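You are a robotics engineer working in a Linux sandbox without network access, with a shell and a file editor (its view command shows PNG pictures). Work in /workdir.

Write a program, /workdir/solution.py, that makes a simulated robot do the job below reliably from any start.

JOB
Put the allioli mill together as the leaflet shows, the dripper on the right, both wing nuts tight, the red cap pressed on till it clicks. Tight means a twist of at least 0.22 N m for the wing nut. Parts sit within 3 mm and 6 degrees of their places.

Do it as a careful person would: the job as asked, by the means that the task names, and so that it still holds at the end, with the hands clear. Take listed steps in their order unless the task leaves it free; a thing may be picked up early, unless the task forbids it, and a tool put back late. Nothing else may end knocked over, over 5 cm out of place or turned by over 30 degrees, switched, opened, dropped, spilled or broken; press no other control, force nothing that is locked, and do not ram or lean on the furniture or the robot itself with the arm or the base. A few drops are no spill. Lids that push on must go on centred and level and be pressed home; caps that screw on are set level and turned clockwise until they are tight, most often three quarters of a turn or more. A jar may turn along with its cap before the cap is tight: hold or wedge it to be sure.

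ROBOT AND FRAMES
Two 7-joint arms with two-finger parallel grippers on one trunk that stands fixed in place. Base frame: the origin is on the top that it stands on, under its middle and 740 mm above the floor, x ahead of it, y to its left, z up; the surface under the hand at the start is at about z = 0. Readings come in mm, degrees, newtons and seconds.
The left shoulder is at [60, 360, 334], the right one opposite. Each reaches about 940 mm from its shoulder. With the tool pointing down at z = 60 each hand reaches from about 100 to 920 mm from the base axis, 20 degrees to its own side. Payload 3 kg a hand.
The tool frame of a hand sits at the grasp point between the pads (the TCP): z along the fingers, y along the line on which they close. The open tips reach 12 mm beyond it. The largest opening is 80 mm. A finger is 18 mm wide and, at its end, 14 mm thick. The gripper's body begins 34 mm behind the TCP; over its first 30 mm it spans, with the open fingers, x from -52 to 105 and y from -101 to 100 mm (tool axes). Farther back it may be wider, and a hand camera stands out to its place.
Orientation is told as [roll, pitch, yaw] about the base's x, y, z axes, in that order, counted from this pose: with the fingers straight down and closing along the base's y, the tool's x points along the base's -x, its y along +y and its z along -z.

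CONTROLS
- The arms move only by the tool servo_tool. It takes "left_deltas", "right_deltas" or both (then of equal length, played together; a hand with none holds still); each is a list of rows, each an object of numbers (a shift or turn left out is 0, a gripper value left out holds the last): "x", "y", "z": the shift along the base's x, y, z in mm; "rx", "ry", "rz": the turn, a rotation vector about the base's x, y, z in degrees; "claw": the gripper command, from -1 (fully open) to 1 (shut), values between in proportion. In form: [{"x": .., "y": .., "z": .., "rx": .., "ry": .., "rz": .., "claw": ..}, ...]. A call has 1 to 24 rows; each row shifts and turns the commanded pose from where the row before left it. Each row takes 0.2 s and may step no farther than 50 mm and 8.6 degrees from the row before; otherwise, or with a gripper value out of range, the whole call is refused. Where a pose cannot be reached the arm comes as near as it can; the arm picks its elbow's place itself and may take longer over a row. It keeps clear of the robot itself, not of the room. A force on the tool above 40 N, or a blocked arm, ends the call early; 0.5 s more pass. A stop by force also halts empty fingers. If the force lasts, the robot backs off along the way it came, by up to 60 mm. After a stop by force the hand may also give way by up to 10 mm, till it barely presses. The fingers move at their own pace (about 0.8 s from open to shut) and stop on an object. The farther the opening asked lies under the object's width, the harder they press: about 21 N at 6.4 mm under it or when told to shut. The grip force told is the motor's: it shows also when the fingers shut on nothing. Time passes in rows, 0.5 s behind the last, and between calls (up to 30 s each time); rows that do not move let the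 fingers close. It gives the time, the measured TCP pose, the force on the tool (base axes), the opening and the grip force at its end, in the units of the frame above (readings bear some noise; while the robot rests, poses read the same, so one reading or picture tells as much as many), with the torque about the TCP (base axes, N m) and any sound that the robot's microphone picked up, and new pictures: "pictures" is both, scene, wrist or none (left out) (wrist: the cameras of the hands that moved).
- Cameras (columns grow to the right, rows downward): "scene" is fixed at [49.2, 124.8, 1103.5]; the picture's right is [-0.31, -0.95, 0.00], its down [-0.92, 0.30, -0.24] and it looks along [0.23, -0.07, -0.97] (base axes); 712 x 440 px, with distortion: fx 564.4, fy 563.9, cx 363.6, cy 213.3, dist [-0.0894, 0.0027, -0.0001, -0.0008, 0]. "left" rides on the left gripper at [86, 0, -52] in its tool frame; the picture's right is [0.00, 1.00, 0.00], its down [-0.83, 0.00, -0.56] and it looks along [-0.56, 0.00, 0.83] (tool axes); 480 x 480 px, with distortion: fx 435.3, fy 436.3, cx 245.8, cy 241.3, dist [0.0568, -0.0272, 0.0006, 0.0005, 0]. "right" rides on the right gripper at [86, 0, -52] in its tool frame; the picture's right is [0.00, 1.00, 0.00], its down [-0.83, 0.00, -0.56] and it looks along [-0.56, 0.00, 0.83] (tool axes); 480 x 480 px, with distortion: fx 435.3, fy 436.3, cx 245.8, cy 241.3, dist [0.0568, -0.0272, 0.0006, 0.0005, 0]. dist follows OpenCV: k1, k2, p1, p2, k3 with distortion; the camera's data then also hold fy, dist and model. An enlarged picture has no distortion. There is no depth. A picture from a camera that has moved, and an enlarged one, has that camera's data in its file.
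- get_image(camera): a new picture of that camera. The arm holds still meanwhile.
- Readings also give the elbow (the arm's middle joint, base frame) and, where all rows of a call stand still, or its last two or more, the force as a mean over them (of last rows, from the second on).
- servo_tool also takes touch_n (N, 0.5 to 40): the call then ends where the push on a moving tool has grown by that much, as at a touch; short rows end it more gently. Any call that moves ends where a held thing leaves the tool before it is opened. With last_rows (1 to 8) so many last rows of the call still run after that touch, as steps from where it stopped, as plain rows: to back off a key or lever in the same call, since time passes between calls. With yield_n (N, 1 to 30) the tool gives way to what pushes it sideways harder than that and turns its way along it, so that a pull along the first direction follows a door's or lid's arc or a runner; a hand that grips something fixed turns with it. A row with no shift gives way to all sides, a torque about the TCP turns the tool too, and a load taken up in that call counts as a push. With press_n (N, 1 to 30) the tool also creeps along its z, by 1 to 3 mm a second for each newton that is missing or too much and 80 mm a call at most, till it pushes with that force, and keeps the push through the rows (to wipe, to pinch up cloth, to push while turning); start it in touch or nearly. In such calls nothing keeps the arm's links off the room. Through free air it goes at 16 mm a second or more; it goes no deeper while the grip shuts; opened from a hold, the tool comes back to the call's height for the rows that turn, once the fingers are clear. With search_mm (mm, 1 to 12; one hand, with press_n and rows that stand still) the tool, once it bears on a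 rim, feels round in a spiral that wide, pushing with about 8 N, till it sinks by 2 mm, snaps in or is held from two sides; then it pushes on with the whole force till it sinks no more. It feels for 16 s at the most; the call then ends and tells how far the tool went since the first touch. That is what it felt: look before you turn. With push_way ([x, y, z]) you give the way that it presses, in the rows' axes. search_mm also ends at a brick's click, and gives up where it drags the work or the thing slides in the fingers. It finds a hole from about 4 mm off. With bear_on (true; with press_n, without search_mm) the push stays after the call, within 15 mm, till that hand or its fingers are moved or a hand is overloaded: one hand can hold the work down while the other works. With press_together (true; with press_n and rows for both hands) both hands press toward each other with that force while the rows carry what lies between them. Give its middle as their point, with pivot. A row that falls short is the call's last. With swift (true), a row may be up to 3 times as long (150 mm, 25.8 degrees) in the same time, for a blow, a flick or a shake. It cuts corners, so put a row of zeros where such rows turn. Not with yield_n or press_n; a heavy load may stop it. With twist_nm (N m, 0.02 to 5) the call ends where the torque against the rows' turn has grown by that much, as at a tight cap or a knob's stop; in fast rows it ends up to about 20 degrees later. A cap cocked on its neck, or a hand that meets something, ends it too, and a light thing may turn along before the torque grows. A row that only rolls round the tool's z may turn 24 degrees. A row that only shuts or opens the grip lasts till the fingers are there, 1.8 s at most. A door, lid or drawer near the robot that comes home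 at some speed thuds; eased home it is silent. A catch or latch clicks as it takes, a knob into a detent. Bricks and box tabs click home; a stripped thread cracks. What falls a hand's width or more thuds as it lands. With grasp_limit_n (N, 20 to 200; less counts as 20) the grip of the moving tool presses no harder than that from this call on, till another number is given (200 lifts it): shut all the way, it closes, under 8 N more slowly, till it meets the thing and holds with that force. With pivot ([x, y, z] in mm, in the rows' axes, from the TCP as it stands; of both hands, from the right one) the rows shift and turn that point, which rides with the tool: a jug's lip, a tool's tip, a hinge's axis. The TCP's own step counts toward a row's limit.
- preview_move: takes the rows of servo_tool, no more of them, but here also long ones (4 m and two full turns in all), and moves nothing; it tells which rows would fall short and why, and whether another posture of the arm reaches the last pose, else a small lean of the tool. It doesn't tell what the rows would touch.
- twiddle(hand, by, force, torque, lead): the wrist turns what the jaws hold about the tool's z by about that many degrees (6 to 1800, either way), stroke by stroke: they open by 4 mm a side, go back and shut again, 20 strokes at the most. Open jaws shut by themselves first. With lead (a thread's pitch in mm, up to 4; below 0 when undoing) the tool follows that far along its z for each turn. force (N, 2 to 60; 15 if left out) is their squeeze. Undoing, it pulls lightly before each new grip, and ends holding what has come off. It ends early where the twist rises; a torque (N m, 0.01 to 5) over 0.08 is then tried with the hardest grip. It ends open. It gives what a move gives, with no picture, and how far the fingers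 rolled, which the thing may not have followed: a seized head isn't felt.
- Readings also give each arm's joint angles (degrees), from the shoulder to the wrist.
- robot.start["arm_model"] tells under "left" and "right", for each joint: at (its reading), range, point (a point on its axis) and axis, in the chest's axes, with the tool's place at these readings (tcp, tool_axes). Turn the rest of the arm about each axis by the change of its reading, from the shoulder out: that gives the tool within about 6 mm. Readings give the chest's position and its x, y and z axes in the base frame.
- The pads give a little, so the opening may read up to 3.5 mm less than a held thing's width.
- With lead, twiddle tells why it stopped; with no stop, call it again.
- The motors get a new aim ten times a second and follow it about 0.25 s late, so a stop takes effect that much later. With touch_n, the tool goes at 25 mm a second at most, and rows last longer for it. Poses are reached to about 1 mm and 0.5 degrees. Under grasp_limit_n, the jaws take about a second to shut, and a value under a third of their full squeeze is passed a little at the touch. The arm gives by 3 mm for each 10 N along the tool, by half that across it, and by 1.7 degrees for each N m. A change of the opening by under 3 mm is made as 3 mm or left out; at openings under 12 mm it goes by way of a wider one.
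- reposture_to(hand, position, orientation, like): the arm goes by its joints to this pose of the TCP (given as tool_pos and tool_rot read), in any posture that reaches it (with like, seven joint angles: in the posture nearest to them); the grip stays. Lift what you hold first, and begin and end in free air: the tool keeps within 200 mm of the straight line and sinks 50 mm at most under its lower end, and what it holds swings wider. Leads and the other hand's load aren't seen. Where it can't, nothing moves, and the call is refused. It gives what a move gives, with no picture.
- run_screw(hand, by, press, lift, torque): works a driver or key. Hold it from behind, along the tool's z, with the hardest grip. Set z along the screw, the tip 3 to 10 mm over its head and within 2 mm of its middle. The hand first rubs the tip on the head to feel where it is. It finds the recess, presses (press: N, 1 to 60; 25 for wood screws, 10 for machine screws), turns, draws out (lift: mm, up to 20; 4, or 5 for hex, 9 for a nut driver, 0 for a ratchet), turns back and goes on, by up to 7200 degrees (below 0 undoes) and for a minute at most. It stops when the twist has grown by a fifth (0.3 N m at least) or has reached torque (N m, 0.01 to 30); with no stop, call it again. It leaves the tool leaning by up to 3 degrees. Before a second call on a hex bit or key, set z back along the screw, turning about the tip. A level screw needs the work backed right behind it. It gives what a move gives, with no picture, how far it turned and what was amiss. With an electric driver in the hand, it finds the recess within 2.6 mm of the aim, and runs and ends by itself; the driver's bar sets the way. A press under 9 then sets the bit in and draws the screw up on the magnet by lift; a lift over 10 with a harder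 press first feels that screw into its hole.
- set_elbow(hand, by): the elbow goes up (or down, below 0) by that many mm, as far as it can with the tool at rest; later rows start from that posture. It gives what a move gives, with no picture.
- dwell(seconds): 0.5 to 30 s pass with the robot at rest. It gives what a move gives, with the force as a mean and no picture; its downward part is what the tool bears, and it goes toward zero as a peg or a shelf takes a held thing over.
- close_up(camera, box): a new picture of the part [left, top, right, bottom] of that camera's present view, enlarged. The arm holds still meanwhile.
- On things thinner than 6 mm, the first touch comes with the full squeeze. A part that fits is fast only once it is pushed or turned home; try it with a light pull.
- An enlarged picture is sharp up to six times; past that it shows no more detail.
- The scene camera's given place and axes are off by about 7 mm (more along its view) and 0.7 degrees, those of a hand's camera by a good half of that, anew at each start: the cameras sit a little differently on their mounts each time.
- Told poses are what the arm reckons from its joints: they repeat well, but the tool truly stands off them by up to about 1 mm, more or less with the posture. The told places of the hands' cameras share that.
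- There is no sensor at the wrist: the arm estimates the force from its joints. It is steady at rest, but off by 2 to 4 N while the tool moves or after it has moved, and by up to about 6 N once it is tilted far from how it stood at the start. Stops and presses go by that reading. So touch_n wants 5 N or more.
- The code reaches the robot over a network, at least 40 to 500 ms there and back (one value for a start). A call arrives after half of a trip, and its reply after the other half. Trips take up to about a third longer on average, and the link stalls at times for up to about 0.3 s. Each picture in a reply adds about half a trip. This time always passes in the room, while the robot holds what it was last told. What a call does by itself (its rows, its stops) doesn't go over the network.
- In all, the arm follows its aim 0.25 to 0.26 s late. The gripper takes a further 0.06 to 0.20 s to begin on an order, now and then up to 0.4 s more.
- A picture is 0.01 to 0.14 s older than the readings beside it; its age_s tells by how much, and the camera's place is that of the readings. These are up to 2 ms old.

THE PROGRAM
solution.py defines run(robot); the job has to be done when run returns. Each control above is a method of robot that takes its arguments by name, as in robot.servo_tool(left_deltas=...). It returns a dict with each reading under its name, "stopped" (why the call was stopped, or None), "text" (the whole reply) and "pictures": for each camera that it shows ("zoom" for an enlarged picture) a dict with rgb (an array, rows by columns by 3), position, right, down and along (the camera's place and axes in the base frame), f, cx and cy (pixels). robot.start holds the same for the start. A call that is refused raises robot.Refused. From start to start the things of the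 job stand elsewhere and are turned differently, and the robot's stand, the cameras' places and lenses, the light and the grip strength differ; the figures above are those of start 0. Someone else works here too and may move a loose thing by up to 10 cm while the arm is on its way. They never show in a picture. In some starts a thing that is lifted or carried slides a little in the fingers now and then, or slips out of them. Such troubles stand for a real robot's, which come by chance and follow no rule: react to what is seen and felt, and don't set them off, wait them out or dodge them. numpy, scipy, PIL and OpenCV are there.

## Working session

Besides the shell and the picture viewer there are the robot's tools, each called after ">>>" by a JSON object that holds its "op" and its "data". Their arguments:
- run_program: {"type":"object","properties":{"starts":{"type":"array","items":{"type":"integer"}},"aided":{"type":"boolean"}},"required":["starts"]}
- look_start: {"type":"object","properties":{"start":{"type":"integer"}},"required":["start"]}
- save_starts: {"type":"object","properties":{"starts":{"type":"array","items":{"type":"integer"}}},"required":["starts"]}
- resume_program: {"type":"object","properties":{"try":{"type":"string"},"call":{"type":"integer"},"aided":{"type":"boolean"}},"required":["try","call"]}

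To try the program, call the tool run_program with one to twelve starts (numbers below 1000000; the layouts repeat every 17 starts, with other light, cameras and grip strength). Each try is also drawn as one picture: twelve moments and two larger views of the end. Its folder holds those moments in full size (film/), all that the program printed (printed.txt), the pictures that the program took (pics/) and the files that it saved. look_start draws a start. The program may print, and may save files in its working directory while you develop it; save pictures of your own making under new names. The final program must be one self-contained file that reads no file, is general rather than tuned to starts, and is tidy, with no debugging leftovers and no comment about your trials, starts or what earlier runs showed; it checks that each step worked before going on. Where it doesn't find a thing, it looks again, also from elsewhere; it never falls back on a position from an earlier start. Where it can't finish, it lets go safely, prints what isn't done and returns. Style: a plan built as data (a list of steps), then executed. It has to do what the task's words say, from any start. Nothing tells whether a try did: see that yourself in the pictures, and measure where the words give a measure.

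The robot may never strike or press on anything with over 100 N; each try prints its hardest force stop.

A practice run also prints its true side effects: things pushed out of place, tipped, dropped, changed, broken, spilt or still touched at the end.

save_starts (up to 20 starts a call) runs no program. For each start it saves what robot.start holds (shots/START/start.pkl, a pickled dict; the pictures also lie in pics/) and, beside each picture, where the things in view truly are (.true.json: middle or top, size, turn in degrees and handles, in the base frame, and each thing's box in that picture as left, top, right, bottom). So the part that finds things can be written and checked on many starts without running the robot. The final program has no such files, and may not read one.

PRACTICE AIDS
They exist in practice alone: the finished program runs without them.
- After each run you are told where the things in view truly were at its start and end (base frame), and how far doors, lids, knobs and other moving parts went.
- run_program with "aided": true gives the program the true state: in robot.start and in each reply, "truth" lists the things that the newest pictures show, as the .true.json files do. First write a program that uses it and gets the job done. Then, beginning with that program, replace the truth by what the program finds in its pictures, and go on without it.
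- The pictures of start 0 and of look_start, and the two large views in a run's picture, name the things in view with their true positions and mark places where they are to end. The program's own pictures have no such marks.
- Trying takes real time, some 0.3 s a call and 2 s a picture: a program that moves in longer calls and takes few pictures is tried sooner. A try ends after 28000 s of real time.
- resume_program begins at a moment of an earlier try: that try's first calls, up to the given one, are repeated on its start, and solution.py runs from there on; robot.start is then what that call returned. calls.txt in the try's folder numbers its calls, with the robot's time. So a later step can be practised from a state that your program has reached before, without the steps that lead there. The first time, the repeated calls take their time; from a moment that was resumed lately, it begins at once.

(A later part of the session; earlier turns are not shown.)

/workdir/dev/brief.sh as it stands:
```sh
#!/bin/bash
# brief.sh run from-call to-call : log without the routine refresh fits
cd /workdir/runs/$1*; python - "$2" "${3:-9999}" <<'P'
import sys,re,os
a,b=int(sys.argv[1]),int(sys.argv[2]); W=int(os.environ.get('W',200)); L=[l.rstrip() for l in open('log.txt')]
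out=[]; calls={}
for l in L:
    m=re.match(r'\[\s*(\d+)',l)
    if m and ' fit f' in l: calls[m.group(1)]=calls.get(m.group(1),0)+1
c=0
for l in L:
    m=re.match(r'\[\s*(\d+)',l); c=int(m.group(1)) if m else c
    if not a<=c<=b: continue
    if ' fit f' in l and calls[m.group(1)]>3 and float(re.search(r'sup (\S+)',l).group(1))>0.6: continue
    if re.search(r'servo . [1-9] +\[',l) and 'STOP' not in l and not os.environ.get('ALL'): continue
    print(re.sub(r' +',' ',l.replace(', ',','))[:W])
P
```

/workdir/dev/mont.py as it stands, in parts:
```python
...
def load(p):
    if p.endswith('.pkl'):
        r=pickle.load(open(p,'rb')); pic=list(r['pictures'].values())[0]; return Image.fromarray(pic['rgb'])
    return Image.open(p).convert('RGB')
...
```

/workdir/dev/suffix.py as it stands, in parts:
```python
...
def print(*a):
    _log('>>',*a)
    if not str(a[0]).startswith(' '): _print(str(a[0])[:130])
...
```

>>> {"op": "run_program", "data": {"starts": [120,122,123,124,125,126], "aided": true}}

```text
start 120: the program ran to its end; ended at 1010 s after 475 calls; force stops 0; side effects: none; picture: runs/030_start120/film.png
truly, at the start (base frame, mm): small yellow mortar middle [189.0, 196.0, 31.0], turned -85.0 degrees; splash ring middle [424.0, 368.0, 13.0], turned -77.0 degrees; mill bridge middle [375.0, 192.0, 21.0], turned -56.0 degrees; amber oil dripper middle [452.0, -174.0, 47.0], turned -118.0 degrees; dripper lid middle [320.0, -280.0, 12.0], turned -88.0 degrees; beater middle [413.0, -249.0, 97.0], turned -118.0 degrees; green crank middle [335.0, -400.0, 20.0], turned -98.0 degrees; wing nut middle [237.0, -196.0, 11.0], turned -94.0 degrees; wing nut middle [185.0, -104.0, 11.0], turned -44.0 degrees; red hub cap middle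 [225.0, -324.0, 9.0], turned -76.0 degrees; allioli mill leaflet middle [625.0, 46.0, 133.0], turned -90.0 degrees; beater holder middle [431.0, -214.0, 49.0], turned -118.0 degrees; bridge rest middle [375.0, 192.0, 7.0], turned -56.0 degrees
truly, at the end (base frame, mm): small yellow mortar middle [300.0, 0.0, 49.0], turned -85.0 degrees; splash ring middle [300.0, -1.0, 86.0], turned -122.0 degrees; mill bridge middle [300.0, -1.0, 113.0], turned -90.0 degrees; amber oil dripper middle [300.0, -36.0, 129.0], turned -103.0 degrees; dripper lid middle [301.0, -36.0, 164.0], turned 2.0 degrees; beater middle [300.0, -1.0, 119.0], turned -90.0 degrees; green crank middle [300.0, 24.0, 200.0], turned -90.0 degrees; wing nut middle [300.0, 85.0, 131.0], turned -68.0 degrees; wing nut middle [300.0, -85.0, 131.0], turned -44.0 degrees; red hub cap middle [300.0, -1.0, 200.0], turned -30.0 degrees
crank: the crank is not where it was
The mill is put together.

start 122: the program ran to its end; ended at 421 s after 241 calls; force stops 0; side effects: none; picture: runs/030_start122/film.png
truly, at the start (base frame, mm): small yellow mortar middle [227.0, 226.0, 31.0], turned -80.0 degrees; splash ring middle [223.0, 378.0, 13.0], turned -79.0 degrees; mill bridge middle [438.0, 266.0, 21.0], turned -87.0 degrees; amber oil dripper middle [474.0, -254.0, 47.0], turned -101.0 degrees; dripper lid middle [308.0, -289.0, 12.0], turned -97.0 degrees; beater middle [459.0, -338.0, 97.0], turned -101.0 degrees; green crank middle [359.0, -401.0, 20.0], turned -93.0 degrees; wing nut middle [210.0, -148.0, 11.0], turned -139.0 degrees; wing nut middle [451.0, -100.0, 11.0], turned -48.0 degrees; red hub cap middle [292.0, -187.0, 9.0], turned -71.0 degrees; allioli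 mill leaflet middle [602.0, 84.0, 133.0], turned -89.0 degrees; beater holder middle [466.0, -298.0, 49.0], turned -101.0 degrees; bridge rest middle [438.0, 266.0, 7.0], turned -87.0 degrees
truly, at the end (base frame, mm): small yellow mortar middle [299.0, 0.0, 49.0], turned -94.0 degrees; splash ring middle [300.0, 0.0, 86.0], turned -167.0 degrees; mill bridge middle [301.0, 1.0, 113.0], turned -90.0 degrees; amber oil dripper middle [474.0, -254.0, 47.0], turned -101.0 degrees; dripper lid middle [308.0, -289.0, 12.0], turned -97.0 degrees; beater middle [459.0, -338.0, 97.0], turned -101.0 degrees; green crank middle [359.0, -401.0, 20.0], turned -93.0 degrees; wing nut middle [364.0, -128.0, 8.0], turned 21.0 degrees; wing nut middle [300.0, 85.0, 131.0], turned -138.0 degrees; red hub cap middle [292.0, -187.0, 9.0], turned -71.0 degrees
right wing nut: the left hand was stopped: stopped in row 6 (left hand): the held thing left the tool; the commanded pose is now t
right wing nut: the wing nut is not where it was
right wing nut: the wing nut is not where it was
right wing nut: the wing nut is not where it was
right wing nut: the wing nut is not where it was
right wing nut: the wing nut is not where it was
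right wing nut: the wing nut is not where it was
gave up at the step "right wing nut"
Not done: right wing nut, right nut tight, beater, dripper, dripper lid, crank, red cap

start 123: the program ran to its end; ended at 885 s after 472 calls; force stops 0; side effects: none; picture: runs/030_start123/film.png
truly, at the start (base frame, mm): small yellow mortar middle [269.0, 182.0, 31.0], turned -86.0 degrees; splash ring middle [331.0, 390.0, 13.0], turned -57.0 degrees; mill bridge middle [468.0, 299.0, 21.0], turned -87.0 degrees; amber oil dripper middle [430.0, -215.0, 47.0], turned -88.0 degrees; dripper lid middle [326.0, -267.0, 12.0], turned -105.0 degrees; beater middle [432.0, -300.0, 97.0], turned -88.0 degrees; green crank middle [328.0, -373.0, 20.0], turned -143.0 degrees; wing nut middle [146.0, -89.0, 11.0], turned -108.0 degrees; wing nut middle [241.0, -211.0, 11.0], turned -37.0 degrees; red hub cap middle [176.0, -326.0, 9.0], turned -98.0 degrees; allioli mill leaflet middle [610.0, -56.0, 133.0], turned -92.0 degrees; bridge rest middle [468.0, 299.0, 7.0], turned -87.0 degrees; beater holder middle [431.0, -260.0, 49.0], turned -88.0 degrees
truly, at the end (base frame, mm): small yellow mortar middle [300.0, 0.0, 49.0], turned -83.0 degrees; splash ring middle [301.0, -1.0, 86.0], turned -115.0 degrees; mill bridge middle [300.0, 0.0, 113.0], turned -90.0 degrees; amber oil dripper middle [300.0, -36.0, 129.0], turned -48.0 degrees; dripper lid middle [301.0, -35.0, 164.0], turned -135.0 degrees; beater middle [300.0, 0.0, 119.0], turned -90.0 degrees; green crank middle [300.0, 24.0, 200.0], turned -90.0 degrees; wing nut middle [300.0, 85.0, 131.0], turned -23.0 degrees; wing nut middle [300.0, -85.0, 131.0], turned -1.0 degrees;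 red hub cap middle [300.0, 0.0, 200.0], turned -113.0 degrees
The mill is put together.

start 124: the program ran to its end; ended at 710 s after 457 calls; force stops 0; side effects: none; picture: runs/030_start124/film.png
truly, at the start (base frame, mm): small yellow mortar middle [222.0, 189.0, 31.0], turned -60.0 degrees; splash ring middle [251.0, 387.0, 13.0], turned -127.0 degrees; mill bridge middle [457.0, 294.0, 21.0], turned -98.0 degrees; amber oil dripper middle [454.0, -99.0, 47.0], turned -85.0 degrees; dripper lid middle [301.0, -288.0, 12.0], turned -81.0 degrees; beater middle [462.0, -183.0, 97.0], turned -85.0 degrees; green crank middle [370.0, -369.0, 20.0], turned -107.0 degrees; wing nut middle [191.0, -103.0, 11.0], turned -137.0 degrees; wing nut middle [363.0, -208.0, 11.0], turned -50.0 degrees; red hub cap middle [292.0, -233.0, 9.0], turned -64.0 degrees; allioli mill leaflet middle [619.0, 2.0, 133.0], turned -91.0 degrees; beater holder middle [458.0, -144.0, 49.0], turned -85.0 degrees; bridge rest middle [457.0, 294.0, 7.0], turned -98.0 degrees
truly, at the end (base frame, mm): small yellow mortar middle [300.0, 0.0, 49.0], turned -60.0 degrees; splash ring middle [300.0, -1.0, 86.0], turned 174.0 degrees; mill bridge middle [300.0, 0.0, 113.0], turned -90.0 degrees; amber oil dripper middle [300.0, -35.0, 129.0], turned -85.0 degrees; dripper lid middle [300.0, -35.0, 164.0], turned -6.0 degrees; beater middle [300.0, 1.0, 119.0], turned -90.0 degrees; green crank middle [300.0, 25.0, 200.0], turned -91.0 degrees; wing nut middle [300.0, -85.0, 131.0], turned -21.0 degrees; wing nut middle [300.0, 85.0, 131.0], turned -72.0 degrees; red hub cap middle [300.0, 1.0, 200.0], turned -19.0 degrees
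The mill is put together.

start 125: the program ran to its end; ended at 881 s after 533 calls; force stops 0; side effects: none; picture: runs/030_start125/film.png
truly, at the start (base frame, mm): small yellow mortar middle [298.0, 211.0, 31.0], turned -81.0 degrees; splash ring middle [326.0, 369.0, 13.0], turned -85.0 degrees; mill bridge middle [464.0, 301.0, 21.0], turned -81.0 degrees; amber oil dripper middle [421.0, -166.0, 47.0], turned -98.0 degrees; dripper lid middle [328.0, -272.0, 12.0], turned -105.0 degrees; beater middle [409.0, -250.0, 97.0], turned -98.0 degrees; green crank middle [323.0, -365.0, 20.0], turned -96.0 degrees; wing nut middle [188.0, -139.0, 11.0], turned -131.0 degrees; wing nut middle [298.0, -178.0, 11.0], turned -91.0 degrees; red hub cap middle [138.0, -268.0, 9.0], turned -93.0 degrees; allioli mill leaflet middle [593.0, -43.0, 133.0], turned -86.0 degrees; beater holder middle [415.0, -211.0, 49.0], turned -98.0 degrees; bridge rest middle [464.0, 301.0, 7.0], turned -81.0 degrees
truly, at the end (base frame, mm): small yellow mortar middle [300.0, 0.0, 49.0], turned -96.0 degrees; splash ring middle [301.0, 0.0, 86.0], turned -144.0 degrees; mill bridge middle [300.0, 0.0, 113.0], turned -90.0 degrees; amber oil dripper middle [300.0, -35.0, 129.0], turned -99.0 degrees; dripper lid middle [301.0, -35.0, 164.0], turned 12.0 degrees; beater middle [301.0, 0.0, 119.0], turned -90.0 degrees; green crank middle [301.0, 24.0, 200.0], turned -90.0 degrees; wing nut middle [300.0, 85.0, 131.0], turned -57.0 degrees; wing nut middle [300.0, -85.0, 131.0], turned -57.0 degrees; red hub cap middle [301.0, 0.0, 200.0], turned -74.0 degrees
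crank: the crank does not go into its place
The mill is put together.

start 126: the program ran to its end; ended at 687 s after 405 calls; force stops 0; side effects: none; picture: runs/030_start126/film.png
truly, at the start (base frame, mm): small yellow mortar middle [241.0, 199.0, 31.0], turned -106.0 degrees; splash ring middle [312.0, 388.0, 13.0], turned -112.0 degrees; mill bridge middle [434.0, 250.0, 21.0], turned -89.0 degrees; amber oil dripper middle [453.0, -183.0, 47.0], turned -101.0 degrees; dripper lid middle [328.0, -157.0, 12.0], turned -73.0 degrees; beater middle [438.0, -266.0, 97.0], turned -101.0 degrees; green crank middle [392.0, -395.0, 20.0], turned -93.0 degrees; wing nut middle [145.0, -67.0, 11.0], turned -100.0 degrees; wing nut middle [357.0, -220.0, 11.0], turned -81.0 degrees; red hub cap middle [362.0, -271.0, 9.0], turned -127.0 degrees; beater holder middle [445.0, -227.0, 49.0], turned -101.0 degrees; allioli mill leaflet middle [613.0, -35.0, 133.0], turned -90.0 degrees; bridge rest middle [434.0, 250.0, 7.0], turned -89.0 degrees
truly, at the end (base frame, mm): small yellow mortar middle [300.0, 0.0, 49.0], turned -120.0 degrees; splash ring middle [300.0, 0.0, 86.0], turned -82.0 degrees; mill bridge middle [300.0, 0.0, 113.0], turned -90.0 degrees; amber oil dripper middle [300.0, -36.0, 129.0], turned -72.0 degrees; dripper lid middle [301.0, -36.0, 164.0], turned -118.0 degrees; beater middle [300.0, 0.0, 119.0], turned -79.0 degrees; green crank middle [296.0, 24.0, 200.0], turned -79.0 degrees; wing nut middle [300.0, -85.0, 131.0], turned -27.0 degrees; wing nut middle [300.0, 85.0, 131.0], turned -137.0 degrees; red hub cap middle [300.0, 0.0, 200.0], turned -82.0 degrees
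The mill is put together.
```

```bash
cd /workdir; grep -n ">>" runs/030_start122/log.txt | cut -c1-220; W=330 ALL=1 dev/brief.sh 030_start122 178 215
```

```text
34:[ 32    49] >> mortar
58:[ 52    80] >>    short 0.1
63:[ 56    83] >>    CHECK [-0.5  0.4  0.1] 0.2 -0.0
65:[ 56    83] >> splash ring
87:[ 76   111] >>    short -0.1
92:[ 80   114] >>    CHECK [ 0.4 -0.   0.1] 0.2 0.0
94:[ 80   114] >> bridge
116:[101   144] >>    short -0.6
121:[105   147] >>    CHECK [0.5 0.9 0.2] 0.2 0.1
123:[105   147] >> left wing nut
152:[127   176] >>    short 0.4
157:[131   180] >>    CHECK [ 0.1 -0.1 -0.5] 0.1 179.6
159:[131   180] >> left nut tight
196:[167   302] >>    CHECK [-0.3  0.1 -0.3] 0.2
198:[167   302] >> right wing nut
219:[184   331] >> right wing nut: the left hand was stopped: stopped in row 6 (left hand): the held thing left the tool; the commanded pose is now the measured one
237:[194   347] >> right wing nut: the wing nut is not where it was
253:[203   360] >> right wing nut: the wing nut is not where it was
269:[212   374] >> right wing nut: the wing nut is not where it was
285:[221   387] >> right wing nut: the wing nut is not where it was
301:[230   401] >> right wing nut: the wing nut is not where it was
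318:[239   416] >> right wing nut: the wing nut is not where it was
319:[239   416] >> gave up at the step "right wing nut"
321:[241   421] >> Not done: right wing nut, right nut tight, beater, dripper, dripper lid, crank, red cap
[178 318] fit f053 NUT p [211.3,-148.1,0.0] yaw 41.2 tilt 0.0 d [0.6,-0.5,0.0] [0.0,0.0,0.6] sup 0.87 n 147
[179 320] servo l 1 [210.9,-148.2,13.7] [-0.1,0.2,11.0] F [-0.3,0.2,0.5] Mz -0.12 op 32.8
[180 321] servo l 1 [211.9,-148.6,13.5] [-0.1,0.2,11.5] F [-0.5,0.2,0.8] Mz -0.13 op 15.1
[181 322] servo l 2 [211.4,-148.3,25.6] [-0.1,0.2,11.5] F [-0.6,-0.1,-1.1] Mz 0.08 op 15.1
[183 329] servo l 24 [344.5,-150.5,125.5] [0.2,-0.1,-136.1] F [1.1,-0.4,1.4] Mz 0.04 op 15.1 [12,36,50,118,-39,44,-50]
[184 331] servo l 12 [380.6,-151.1,125.7] [-0.1,-0.2,-176.5] F [0.2,0.6,0.5] Mz -0.05 op 0.0 [6,43,55,113,-46,50,-90] STOP heard: thud | stopped in row 6 (left hand): the held thing left the tool; the commanded pose is now the measured one
[184 331] >> right wing nut: the left hand was stopped: stopped in row 6 (left hand): the held thing left the tool; the commanded pose is now the measured one
[184 331] RECOVER; last text: ['stopped in row 6 (left hand): the held thing left the tool; the commanded pose is now the measured one']
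[185 332] servo l 1 [380.6,-151.1,125.7] [-0.1,-0.1,-176.3] F [0.1,0.5,0.5] Mz -0.03 op 0.0
[185 332] TRUTH [('ng nut',[364.0,-128.0,8.0],21.0,90)]
[187 337] servo l 24 [340.5,480.7,435.9] [-0.2,32.4,-7.5] F [0.8,-0.4,0.8] Mz 0.01 op 0.0 [-57,-33,34,129,-2,106,-39]
[188 338] servo l 2 [339.0,509.3,450.4] [-0.3,33.9,-0.2] F [0.3,-0.5,-0.7] Mz -0.01 op 0.0
[189 340] servo r 6 [380.1,-299.1,410.0] [-0.5,34.0,-0.6] F [0.4,-0.4,0.5] Mz -0.13 op 51.7
[190 340] fit f058 NUT p [377.6,-150.2,0.0] yaw 4.5 tilt 0.0 d [-3.4,0.9,0.0] [0.0,0.0,4.5] sup 0.17 n 203
[190 340] seek wing nut [([357.3,-134.0,0.0],151,np.float32(0.67))] 0.2s
[192 342] servo r 1 [380.3,-299.5,410.0] [-0.2,33.9,-0.5] F [0.2,-0.4,0.5] Mz -0.14 op 78.8
[193 347] servo r 19 [377.0,-121.8,74.8] [-0.1,-0.2,120.9] F [-0.3,0.7,-1.6] Mz -0.01 op 78.8 [38,9,-1,156,1,14,-85]
[193 347] approach ('wing nut','right','pinch',1,'yaw',-239,'lean',0,'open',79,'room 6.4 strain 0.00') 1.5s
[194 347] fit f060 NUT p [361.6,-130.6,0.0] yaw 154.8 tilt 0.0 d [-2.2,-5.1,0.0] [0.0,0.0,3.8] sup 0.40 n 190
[194 347] >> right wing nut: the wing nut is not where it was
[194 347] RECOVER; last text: []
[195 348] servo r 1 [377.1,-121.9,75.2] [-0.1,-0.2,120.8] F [-0.1,0.8,-1.5] Mz -0.01 op 78.8
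[196 350] servo r 4 [377.1,-122.0,135.4] [-0.1,-0.1,120.8] F [0.0,1.1,-1.7] Mz -0.16 op 78.8
[196 350] TRUTH [('ng nut',[364.0,-128.0,8.0],21.0,90)]
[198 354] servo r 19 [380.4,-299.8,410.4] [0.1,34.2,0.3] F [0.9,0.0,0.9] Mz 0.17 op 78.8 [14,-19,-5,125,4,108,9]
[199 354] fit f065 NUT p [360.3,-131.4,0.0] yaw 130.6 tilt 0.0 d [-1.4,-3.8,0.0] [0.0,0.0,-20.4] sup 0.60 n 208
[201 356] servo r 1 [380.4,-299.6,410.3] [0.0,34.2,0.3] F [0.9,0.0,0.8] Mz 0.2 op 78.8
[202 360] servo r 19 [382.0,-120.3,73.8] [-0.1,-0.1,115.7] F [0.9,0.8,0.3] Mz -0.1 op 78.8 [33,10,3,155,-2,14,-78]
[202 360] approach ('wing nut','right','pinch',0,'yaw',-244,'lean',0,'open',79,'room 9.4 strain 0.00') 1.6s
[203 360] fit f067 NUT p [360.6,-129.0,0.0] yaw 144.9 tilt 0.0 d [1.6,-1.8,0.0] [0.0,0.0,14.4] sup 0.36 n 200
[203 360] >> right wing nut: the wing nut is not where it was
[203 360] RECOVER; last text: []
[204 362] servo r 1 [381.7,-120.4,73.6] [-0.1,-0.1,115.6] F [1.1,0.8,0.6] Mz -0.06 op 78.8
[205 363] servo r 4 [381.8,-119.7,133.5] [-0.1,-0.1,115.6] F [0.5,0.7,-2.5] Mz -0.02 op 78.8
[205 363] TRUTH [('ng nut',[364.0,-128.0,8.0],21.0,90)]
[207 368] servo r 19 [380.0,-299.0,410.4] [-0.2,34.1,-0.5] F [-0.1,1.6,0.1] Mz 0.15 op 78.8 [11,-19,-3,125,4,107,9]
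[208 368] fit f072 NUT p [361.4,-130.8,0.0] yaw 132.4 tilt 0.0 d [-0.3,-1.2,0.0] [0.0,0.0,1.8] sup 0.58 n 209
[210 369] servo r 1 [380.1,-298.9,410.3] [-0.2,34.2,-0.3] F [-0.1,1.8,0.1] Mz 0.15 op 78.8
[211 374] servo r 19 [383.0,-120.5,73.3] [0.1,0.1,117.4] F [-0.5,0.5,-1.0] Mz -0.04 op 78.8 [31,10,5,155,-4,15,-78]
[211 374] approach ('wing nut','right','pinch',0,'yaw',-243,'lean',0,'open',79,'room 9.9 strain 0.00') 1.4s
[212 374] fit f074 NUT p [362.0,-130.7,0.0] yaw 145.0 tilt 0.0 d [-0.2,-0.5,0.0] [0.0,0.0,12.6] sup 0.39 n 201
[212 374] >> right wing nut: the wing nut is not where it was
[212 374] RECOVER; last text: []
[213 375] servo r 1 [383.0,-120.7,73.5] [0.0,0.1,117.3] F [-0.5,0.5,-1.2] Mz -0.03 op 78.8
[214 376] servo r 4 [383.4,-120.8,133.6] [0.0,0.1,117.3] F [1.2,0.3,0.3] Mz -0.08 op 78.8
[214 376] TRUTH [('ng nut',[364.0,-128.0,8.0],21.0,90)]
```

```bash
cd /workdir; grep -n ">>" runs/030_start126/log.txt | cut -c1-220; grep -n "TRUE" runs/030_start126/log.txt | cut -c1-200
```

```text
34:[ 32    46] >> mortar
57:[ 51    75] >>    short 0.0
62:[ 55    78] >>    CHECK [ 0.1 -0.1 -0.3] 0.2 0.0
64:[ 55    78] >> splash ring
88:[ 78   110] >>    short -0.0
93:[ 82   113] >>    CHECK [ 0.7 -0.5 -0.4] 0.1 0.0
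95:[ 82   113] >> bridge
114:[100   139] >>    short -0.3
119:[104   142] >>    CHECK [ 0.  -0.7 -0.2] 0.2 -0.1
121:[104   142] >> left wing nut
151:[126   170] >>    short 0.3
156:[130   173] >>    CHECK [-0.1 -0.3 -0.4] 0.2 -179.9
158:[130   173] >> left nut tight
194:[165   288] >>    CHECK [-0.3 -0.6  0. ] 0.8
196:[165   288] >> right wing nut
256:[214   360] >>    short 0.1
261:[218   363] >>    CHECK [ 0.3 -0.2 -0.3] 0.8 -69.8
263:[218   363] >> right nut tight
298:[252   480] >>    CHECK [ 0.4  0.6 -0.4] 0.8
300:[252   480] >> beater
328:[274   511] >>    short 0.2
333:[278   514] >>    CHECK [-0.1 -0.5 -0.4] 0.1 0.6
335:[278   514] >> dripper
358:[297   540] >>    short -0.2
363:[301   543] >>    CHECK [ 0.9 -0.5 -0. ] 0.4 -0.2
365:[301   543] >> dripper lid
390:[322   570] >>    short -0.5
396:[327   577] >>    CHECK [ 0.5 -0.  -0.2] 0.2 -0.2
398:[327   577] >> crank
421:[347   606] >>    short 0.6
426:[351   609] >>    CHECK [ 0.4  0.7 -0.1] 6.0 -0.3
428:[351   609] >> red cap
476:[398   676] >>    short 1.2
482:[403   683] >>    CHECK [0.3 0.  0.1] 0.4 -0.4
485:[405   687] >> The mill is put together.
63:[ 55    78]   TRUE [([300.0, 0.0], 18.0, -120.0, 0)]
94:[ 82   113]   TRUE [([300.0, 0.0], 73.0, -82.0, 0)]
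120:[104   142]   TRUE [([300.0, 0.0], 106.0, -90.0, 0)]
157:[130   173]   TRUE [([145.0, -67.0], 0.0, -100.0, 0), ([300.0, 85.0], 126.0, -90.0, 0)]
195:[165   288]   TRUE [([145.0, -67.0], 0.0, -100.0, 0), ([300.0, 85.0], 120.0, -138.0, 0)]
262:[218   363]   TRUE [([300.0, -85.0], 126.0, 20.0, 0), ([300.0, 85.0], 120.0, -138.0, 0)]
299:[252   480]   TRUE [([300.0, -85.0], 120.0, -27.0, 0), ([300.0, 85.0], 120.0, -138.0, 0)]
334:[278   514]   TRUE [([300.0, -1.0], 37.0, -90.0, 0)]
364:[301   543]   TRUE [([300.0, -36.0], 98.0, -72.0, 0)]
397:[327   577]   TRUE [([301.0, -36.0], 153.0, -118.0, 0)]
427:[351   609]   TRUE [([300.0, 25.0], 174.0, -90.0, 7)]
483:[403   683]   TRUE [([300.0, 0.0], 191.0, -82.0, 0)]
```

```bash
cd /workdir; W=260 ALL=1 dev/brief.sh 030_start126 351 405
```

```text
[351 609] fit f118 CRANK p [301.0,-0.9,179.9] yaw -90.0 tilt 6.0 d [-0.7,0.4,-0.1] [0.0,-6.0,0.1] sup 0.86 n 343
[351 609] >> CHECK [ 0.4 0.7 -0.1] 6.0 -0.3
[351 609] TRUE [([300.0,25.0],174.0,-90.0,7)]
[351 609] >> red cap
[353 613] servo r 15 [380.1,-301.6,410.3] [0.1,33.8,-0.1] F [2.4,3.1,-0.9] Mz 0.14 op 37.5 [7,-19,0,126,4,107,7]
[354 613] fit f119 HOLDER p [446.0,-227.2,0.0] yaw -100.7 tilt 0.0 d [-0.2,0.5,0.0] [0.0,0.0,-0.3] sup 0.96 n 284
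[354 613] fit f120 CAP p [362.9,-271.1,0.0] yaw 0.0 tilt 0.0 d [0.3,0.1,0.0] [0.0,0.0,0.0] sup 0.84 n 148
[355 616] servo r 6 [340.3,-509.2,449.9] [0.0,34.1,0.0] F [1.1,3.7,1.0] Mz 0.19 op 37.5
[357 617] servo l 1 [339.7,509.7,450.4] [0.1,33.9,0.2] F [-0.7,0.1,0.5] Mz -0.1 op 32.1
[358 623] servo l 23 [341.9,-271.6,72.7] [-0.2,-20.0,0.0] F [1.5,1.9,-0.6] Mz 0.07 op 32.1 [38,51,37,94,-64,52,108]
[358 623] approach ('red cap','left','pinch',0,'yaw',0,'lean',-20,'open',32,'room 19.3 strain 0.72') 2.6s
[359 623] fit f121 CAP p [362.3,-271.7,0.0] yaw 0.0 tilt 0.0 d [-0.7,-0.6,0.0] [0.0,0.0,0.0] sup 0.89 n 146
[360 624] servo l 4 {'touch_n': 8.0} [348.2,-271.5,54.5] [-0.2,-19.9,0.0] F [0.8,-0.1,-0.2] Mz 0.04 op 32.1
[361 627] servo l 9 {'touch_n': 8.0} [361.9,-271.6,17.2] [-0.2,-19.9,0.0] F [0.3,2.3,1.2] Mz -0.01 op 32.1 [40,57,33,89,-67,48,108]
[362 627] fit f122 CAP p [359.9,-271.7,0.0] yaw 0.0 tilt 0.0 d [-2.3,-0.0,0.0] [0.0,0.0,0.0] sup 0.72 n 138
[363 628] servo l 1 [359.4,-271.3,16.6] [-0.2,-19.9,0.0] F [1.0,0.7,0.6] Mz 0.08 op 32.1
[364 628] servo l 1 [359.4,-271.5,16.7] [0.1,-20.3,-0.1] F [1.1,1.7,0.2] Mz 0.07 op 32.1
[365 629] servo l 1 [360.2,-271.9,16.8] [0.1,-20.3,-0.1] F [2.0,0.8,-0.7] Mz 0.04 op 32.1
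[366 631] servo l 1 [359.9,-271.4,16.6] [0.1,-20.3,-0.1] F [0.8,1.1,-1.4] Mz 0.07 op 17.0
[367 632] servo l 3 [359.9,-271.7,28.7] [0.1,-20.3,-0.1] F [-0.1,-0.2,-0.1] Mz 0.03 op 16.7
[369 638] servo l 24 [461.8,98.9,144.0] [0.2,-20.1,-29.8] F [0.6,1.5,-0.7] Mz -0.07 op 16.7 [-4,8,29,151,-43,3,37]
[370 640] servo l 4 [461.4,98.5,30.8] [0.3,-20.0,-29.8] F [0.6,2.2,0.3] Mz -0.25 op 17.0
[372 640] fit f123 CAP p [463.7,96.3,13.9] yaw -29.6 tilt 0.3 d [3.2,-0.9,-0.3] [-0.2,-0.0,0.0] sup 0.96 n 162
[372 640] fit f124 CAP p [463.7,96.1,13.9] yaw -29.6 tilt 0.5 d [3.3,-1.0,-0.3] [-0.4,-0.7,-0.0] sup 0.95 n 86
[372 640] fit f125 CAP p [463.7,96.3,13.9] yaw -29.6 tilt 0.3 d [-0.1,0.2,0.1] [0.2,0.7,0.0] sup 0.96 n 162
[373 642] servo l 8 {'touch_n': 6.0} [458.9,101.2,17.0] [0.2,-20.0,-29.8] F [0.6,1.2,0.1] Mz 0.04 op 17.0
[374 644] servo l 1 [458.8,101.1,17.0] [0.2,-20.0,-29.8] F [0.5,1.2,-0.1] Mz 0.02 op 31.9
[375 644] servo l 2 [454.7,103.9,31.1] [0.2,-20.1,-29.8] F [0.7,0.7,-0.6] Mz -0.2 op 31.9
[376 646] servo l 2 [441.3,110.8,72.7] [0.2,-20.0,-29.8] F [0.1,1.0,-1.6] Mz -0.03 op 31.9
[378 650] servo l 16 [339.8,508.9,449.6] [0.1,33.5,0.0] F [0.0,0.9,1.0] Mz -0.02 op 31.9 [-32,-23,10,124,-10,110,-25]
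[379 653] servo r 6 [380.3,-301.8,410.2] [0.1,34.1,0.0] F [-0.5,1.2,-1.1] Mz 0.07 op 37.5
[380 653] fit f126 HOLDER p [445.7,-227.3,0.0] yaw -100.3 tilt 0.0 d [0.2,-0.3,0.0] [0.0,0.0,0.3] sup 0.92 n 283
[382 654] servo r 1 [380.4,-301.7,410.2] [0.0,34.1,0.0] F [-0.6,1.2,-1.3] Mz 0.07 op 31.6
[383 658] servo r 15 [460.0,99.5,74.4] [-0.2,-0.2,15.2] F [-1.0,1.5,-1.2] Mz 0.05 op 31.6 [34,34,14,114,-15,34,44]
[383 658] approach ('red cap','right','pinch',0,'yaw',15,'lean',0,'open',32,'room 14.7 strain 0.04') 1.6s
[384 658] fit f127 CAP p [461.8,97.4,0.0] yaw -29.6 tilt 0.0 d [1.5,-1.5,0.0] [0.0,0.0,0.0] sup 0.77 n 150
[385 660] servo r 5 {'touch_n': 8.0} [461.5,97.0,54.2] [-0.1,-0.3,15.1] F [0.7,0.6,-1.1] Mz 0.18 op 31.6
[386 662] servo r 9 {'touch_n': 8.0} [461.0,97.4,13.1] [0.3,0.0,15.2] F [0.2,1.3,-0.7] Mz 0.19 op 31.6 [36,41,12,111,-16,29,44]
[387 662] fit f128 CAP p [461.6,97.3,0.0] yaw -29.6 tilt 0.0 d [-0.2,-0.1,0.0] [0.0,0.0,0.0] sup 0.88 n 130
[388 663] servo r 1 [461.2,97.3,13.5] [0.3,0.0,15.1] F [0.2,1.3,-0.6] Mz 0.19 op 31.6
[389 664] servo r 1 [461.9,97.9,14.4] [0.3,0.0,15.1] F [-0.4,0.8,-1.1] Mz 0.14 op 31.6
[390 665] servo r 1 [462.0,97.9,14.3] [-0.2,-0.2,14.6] F [-0.4,1.1,-2.5] Mz 0.04 op 31.6
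[391 667] servo r 1 [461.9,98.0,14.3] [-0.2,-0.2,14.6] F [-0.5,1.2,-2.4] Mz 0.05 op 17.0
[392 668] servo r 2 [461.8,98.2,25.3] [-0.2,-0.2,14.6] F [-0.2,0.8,-2.6] Mz 0.0 op 17.0
[394 672] servo r 21 [300.7,-0.7,229.5] [-0.4,-0.1,89.2] F [-0.6,0.3,-0.3] Mz 0.2 op 17.0 [34,-12,22,148,6,43,-38]
[397 674] servo r 2 [300.3,1.3,218.9] [-0.4,-0.1,89.3] F [-1.0,1.1,-0.2] Mz 0.12 op 17.0
[398 676] servo r 8 {'touch_n': 6.0} [300.5,1.3,206.9] [-0.3,-0.1,89.2] F [0.8,2.8,0.2] Mz 0.27 op 17.0 STOP stopped in row 8 (right hand): touch
[398 676] >> short 1.2
[399 679] servo r 10 {'press_n': 15} [300.2,1.2,205.7] [-0.3,-0.2,89.3] F [-1.5,0.3,15.2] Mz 0.17 op 17.0 [34,-8,23,149,5,39,-36] heard: snap
[400 681] servo r 1 [300.1,1.1,205.7] [-0.3,0.0,89.3] F [0.7,3.3,-0.8] Mz 0.1 op 32.1
[401 682] servo r 2 [299.8,1.0,214.7] [-0.3,-0.1,89.3] F [0.6,3.0,0.3] Mz -0.09 op 32.1
[402 683] servo r 2 [299.8,0.4,259.7] [-0.4,-0.1,89.3] F [-1.7,3.3,-1.4] Mz -0.1 op 32.1
[403 683] fit f133 CAP p [301.3,-1.1,191.1] yaw -90.1 tilt 0.4 d [-0.0,0.3,0.1] [-0.4,0.1,-0.0] sup 0.96 n 150
[403 683] >> CHECK [0.3 0. 0.1] 0.4 -0.4
[403 683] TRUE [([300.0,0.0],191.0,-82.0,0)]
[405 687] servo r 16 [340.2,-510.9,449.1] [0.0,33.8,-0.1] F [0.9,1.2,0.6] Mz 0.06 op 32.1 [-7,-23,-10,123,-14,112,-17]
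[405 687] >> The mill is put together.
```

```bash
cd /workdir; grep -E "^\[(39[3-7]|40[0-3]) " runs/030_start126/log.txt | cut -c1-220; python - <<'P'
import pickle,glob
for f in sorted(glob.glob('/workdir/runs/030_start126/f1[1-3]*.pkl')):
    d=pickle.load(open(f,'rb'))
    print(f[-8:],d['shape'],[(t['name'][-6:],t['yaw'],t['tilt']) for t in d['truth'] if t['name'] in('green crank','beater')])
P
```

```text
[394   672]     servo r 21  [300.7, -0.7, 229.5] [-0.4, -0.1, 89.2] F [-0.6, 0.3, -0.3] Mz 0.2 op 17.0 [34, -12, 22, 148, 6, 43, -38]  
[396   672]   fit f129 CAP p [301.6, -2.7, 214.8] yaw 45.0 tilt 0.2 d [-1.5, -0.9, -0.4] [0.1, 0.1, 0.1] sup 0.91 n 168
[396   672]   fit f130 CAP p [301.7, -2.4, 214.7] yaw 45.0 tilt 0.1 d [-1.2, -0.9, -0.5] [0.1, -0.0, 0.1] sup 0.93 n 82
[396   672]   fit f131 CAP p [301.6, -2.7, 214.8] yaw 45.0 tilt 0.2 d [-0.3, 0.1, 0.1] [0.1, 0.2, -0.0] sup 0.91 n 168
[396   672]   fit f132 BEATER p [301.0, -1.1, 37.0] yaw -90.1 tilt 0.0 d [-0.5, 0.3, 0.0] [0.0, 0.0, 0.0] sup 0.98 n 143
[397   674]     servo r 2  [300.3, 1.3, 218.9] [-0.4, -0.1, 89.3] F [-1.0, 1.1, -0.2] Mz 0.12 op 17.0   
[400   681]     servo r 1  [300.1, 1.1, 205.7] [-0.3, 0.0, 89.3] F [0.7, 3.3, -0.8] Mz 0.1 op 32.1   
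[401   682]     servo r 2  [299.8, 1.0, 214.7] [-0.3, -0.1, 89.3] F [0.6, 3.0, 0.3] Mz -0.09 op 32.1   
[402   683]     servo r 2  [299.8, 0.4, 259.7] [-0.4, -0.1, 89.3] F [-1.7, 3.3, -1.4] Mz -0.1 op 32.1   
[403   683]   fit f133 CAP p [301.3, -1.1, 191.1] yaw -90.1 tilt 0.4 d [-0.0, 0.3, 0.1] [-0.4, 0.1, -0.0] sup 0.96 n 150
[403   683] >>    CHECK [0.3 0.  0.1] 0.4 -0.4
[403   683]   TRUE [([300.0, 0.0], 191.0, -82.0, 0)]
f110.pkl CRANK [('beater', -90.0, 0), (' crank', -93.0, 0)]
f111.pkl CAP [('beater', -90.0, 0), (' crank', -93.0, 0)]
f112.pkl CRANK [('beater', -90.0, 0), (' crank', -93.0, 0)]
f113.pkl CRANK [('beater', -90.0, 0), (' crank', -93.0, 0)]
f114.pkl CRANK [('beater', -90.0, 0), (' crank', -89.0, 0)]
f115.pkl CRANK [('beater', -90.0, 0), (' crank', -89.0, 0)]
f116.pkl CRANK [('beater', -90.0, 0), (' crank', -89.0, 0)]
f117.pkl BEATER [('beater', -90.0, 0), (' crank', -89.0, 0)]
f118.pkl CRANK [('beater', -90.0, 0), (' crank', -90.0, 7)]
f119.pkl HOLDER [('beater', -90.0, 0), (' crank', -90.0, 7)]
f120.pkl CAP [('beater', -90.0, 0), (' crank', -90.0, 7)]
f121.pkl CAP [('beater', -90.0, 0), (' crank', -90.0, 7)]
f122.pkl CAP [('beater', -90.0, 0), (' crank', -90.0, 7)]
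f123.pkl CAP [('beater', -90.0, 0), (' crank', -90.0, 7)]
f124.pkl CAP [('beater', -90.0, 0), (' crank', -90.0, 7)]
f125.pkl CAP [('beater', -90.0, 0), (' crank', -90.0, 7)]
f126.pkl HOLDER [('beater', -90.0, 0), (' crank', -90.0, 7)]
f127.pkl CAP [('beater', -90.0, 0), (' crank', -90.0, 7)]
f128.pkl CAP [('beater', -79.0, 1), (' crank', -79.0, 7)]
f129.pkl CAP [('beater', -79.0, 0), (' crank', -79.0, 7)]
f130.pkl CAP [('beater', -79.0, 0), (' crank', -79.0, 7)]
f131.pkl CAP [('beater', -79.0, 0), (' crank', -79.0, 7)]
f132.pkl BEATER [('beater', -79.0, 0), (' crank', -79.0, 7)]
f133.pkl CAP [('beater', -79.0, 0), (' crank', -79.0, 1)]
```

View /workdir/runs/030_start126/film.png

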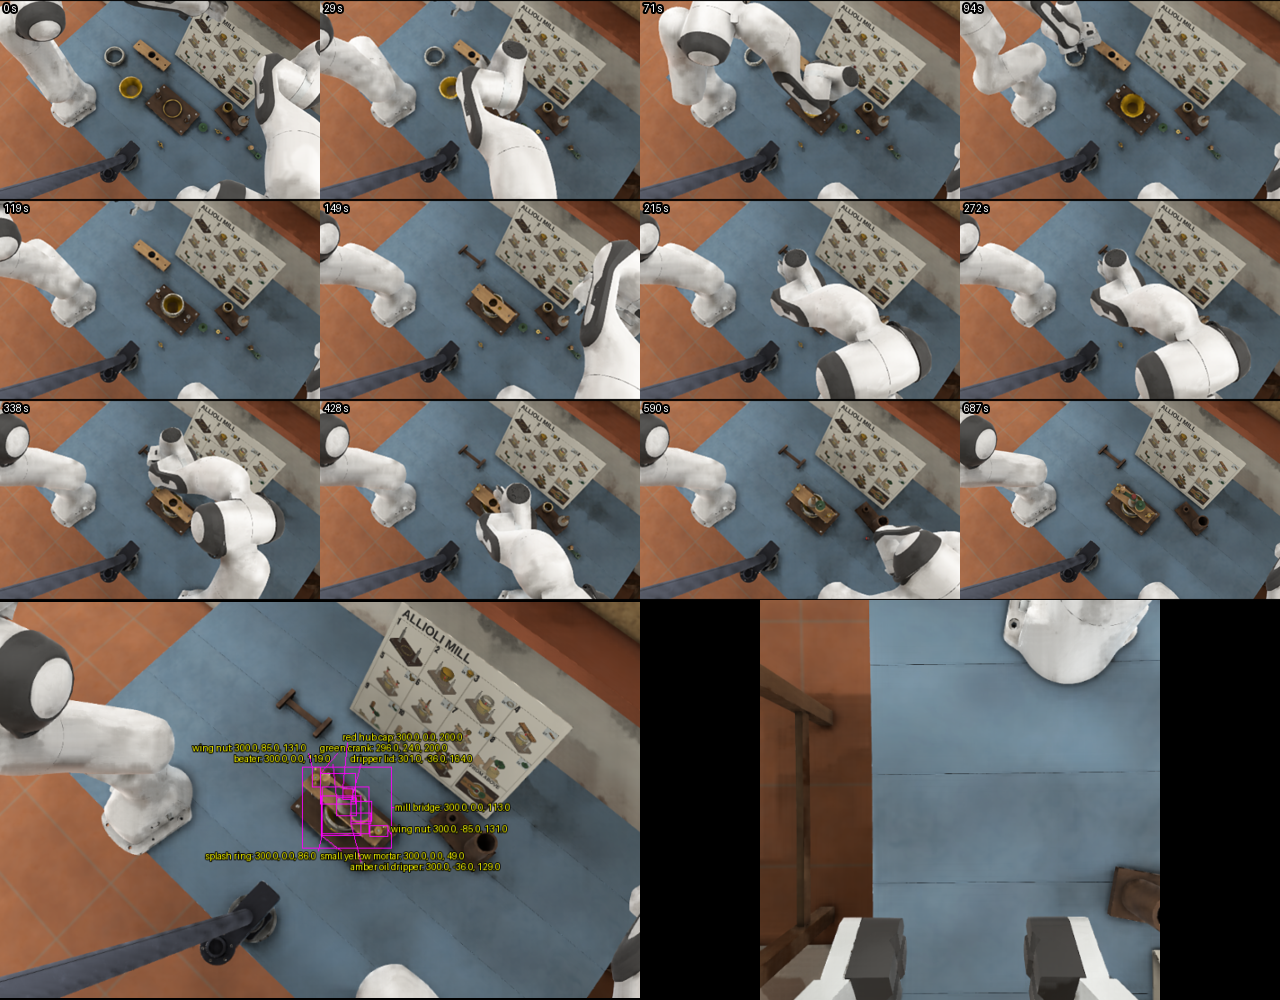

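```bash
cd /workdir; grep -n ">> crank" runs/030_start120/log.txt runs/030_start125/log.txt | cut -c1-220; grep -h "short\|CHECK" runs/030_start12[0345]/log.txt | sed 's/.*>> *//' | tr '\n' ';' | cut -c1-3000
```

```text
runs/030_start120/log.txt:451:[370   831] >> crank
runs/030_start120/log.txt:460:[377   842] >> crank: the crank is not where it was
runs/030_start125/log.txt:469:[387   685] >> crank
runs/030_start125/log.txt:536:[443   800] >> crank: the crank does not go into its place
short 1.3;CHECK [-0.1  0.  -0.3] 0.1 -0.0;short 0.8;CHECK [ 0.1 -0.6  0.1] 0.1 -0.0;short 0.3;CHECK [-0.5 -0.5 -0.3] 0.1 -0.2;short 0.3;CHECK [ 0.2 -0.2 -0.3] 0.5 -104.6;CHECK [0.6 0.5 0. ] 0.6;short 0.4;CHECK [ 0.2 -0.3 -0. ] 0.3 -104.5;CHECK [ 0.4  0.2 -0.2] 0.1;short 0.4;CHECK [ 0.   0.2 -0.2] 0.1 0.6;short 0.7;CHECK [ 0.4 -0.3  0. ] 0.3 -0.1;short 0.1;CHECK [ 0.9  0.6 -0.2] 0.3 -0.1;short 0.7;CHECK [0.2 0.2 0.2] 6.3 -0.4;short 1.7;CHECK [ 0.2 -0.2  0.4] 0.1 -0.7;short -0.1;CHECK [ 0.5 -0.2 -0.1] 0.1 0.0;short -0.2;CHECK [ 0.8 -0.6 -0.4] 0.4 0.0;short 0.2;CHECK [-0.4  0.1 -0.1] 0.1 -0.2;short 0.4;CHECK [ 0.2 -0.6 -0.1] 0.8 -75.4;CHECK [ 0.6  0.  -0.4] 0.4;short 0.2;CHECK [ 0.3 -0.2 -0.5] 0.7 -60.1;CHECK [ 0.1  0.4 -0.6] 0.1;short -0.8;CHECK [-0.3 -0.  -0.2] 0.1 0.8;short 0.7;CHECK [ 0.5 -0.2  0.2] 0.5 -0.4;short -0.5;CHECK [ 0.8  0.5 -0.1] 0.3 -0.4;short 0.3;CHECK [ 0.1  1.  -0.4] 6.2 0.0;short -0.0;CHECK [0.4 0.  0.3] 0.2 -0.1;short 0.2;CHECK [0.2 0.1 0. ] 0.1 0.0;short 0.0;CHECK [-0.3 -0.6 -0.2] 0.1 -0.0;short -0.2;CHECK [-0.4 -0.1 -0.3] 0.1 -0.0;short 0.0;CHECK [ 0.1 -0.2 -0.4] 0.3 -119.6;CHECK [-0.1  0.5 -0.2] 0.8;short -0.2;CHECK [ 0.4  0.  -0.2] 0.6 -75.6;CHECK [ 0.4  0.1 -0.2] 0.1;short -0.2;CHECK [-0.5  0.5 -0.5] 0.0 0.3;short 1.5;CHECK [ 0.1 -0.5 -0. ] 0.2 -0.3;short -0.8;CHECK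 [ 0.4  0.9 -0. ] 0.5 -0.3;short 0.4;CHECK [-0.   0.4  0.1] 6.2 -0.2;short 0.8;CHECK [1.1 0.4 0.1] 0.3 -0.5;short 0.5;CHECK [ 0.7 -0.1  0.2] 0.2 0.0;short -0.2;CHECK [ 0.6 -0.1 -0.3] 0.2 -0.0;short 3.7;short -0.3;CHECK [ 0.5 -0.1 -0.4] 0.1 -0.2;short -0.3;CHECK [-0.1 -0.  -0.2] 0.3 -91.7;CHECK [-0.4  0.  -0.1] 1.3;short 0.1;CHECK [ 0.5 -0.4 -0.8] 0.6 -106.4;CHECK [ 0.1 -0.1  0.1] 0.5;short 0.1;CHECK [-0.1  0.5 -0.1] 0.1 2.4;short 0.3;CHECK [-0.1 -0.6  0.7] 0.5 0.0;short 0.4;CHECK [0.4 0.3 0.3] 0.3 0.0;short 12.1;short 11.7;short 11.2;short 1.4;CHECK [0.1 1.2 0.3] 6.2 -0.0;[463   820]    preview left left hand would fall short: row 7, 8 (row 7: the arm would meet the robot's body; short by 48.0 mm and 0.0 degrees; no clear posture reaches the last pose from here; it d;[464   820]    preview left left hand would fall short: row 7, 8 (row 7: the arm would meet the robot's body; short by 48.0 mm and 0.0 degrees; no clear posture reaches the last pose from here; it d;[465   820]    preview right right hand would fall short: row 6, 7 (row 6: the arm would meet the robot's body; short by 5.0 mm and 0.0 degrees; no clear posture reaches the last pose from here; it d;[466   820]    preview right right hand would fall short: row 6, 7 (row 6: the arm would meet the robot's body; short by 5.0 mm and 0.0 degrees; no clear posture reaches the last pose from here; it d;[467   820]    preview right right hand would fall short: row 6, 7 (row 6: the arm would meet the robot's body; short by 6.0 mm and 0.0 degrees; no clear posture reaches the last pose from here; it d;[468   820]    preview right right hand would fall short: row 6, 7 (row 6: the arm would meet the robot's body; s
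```

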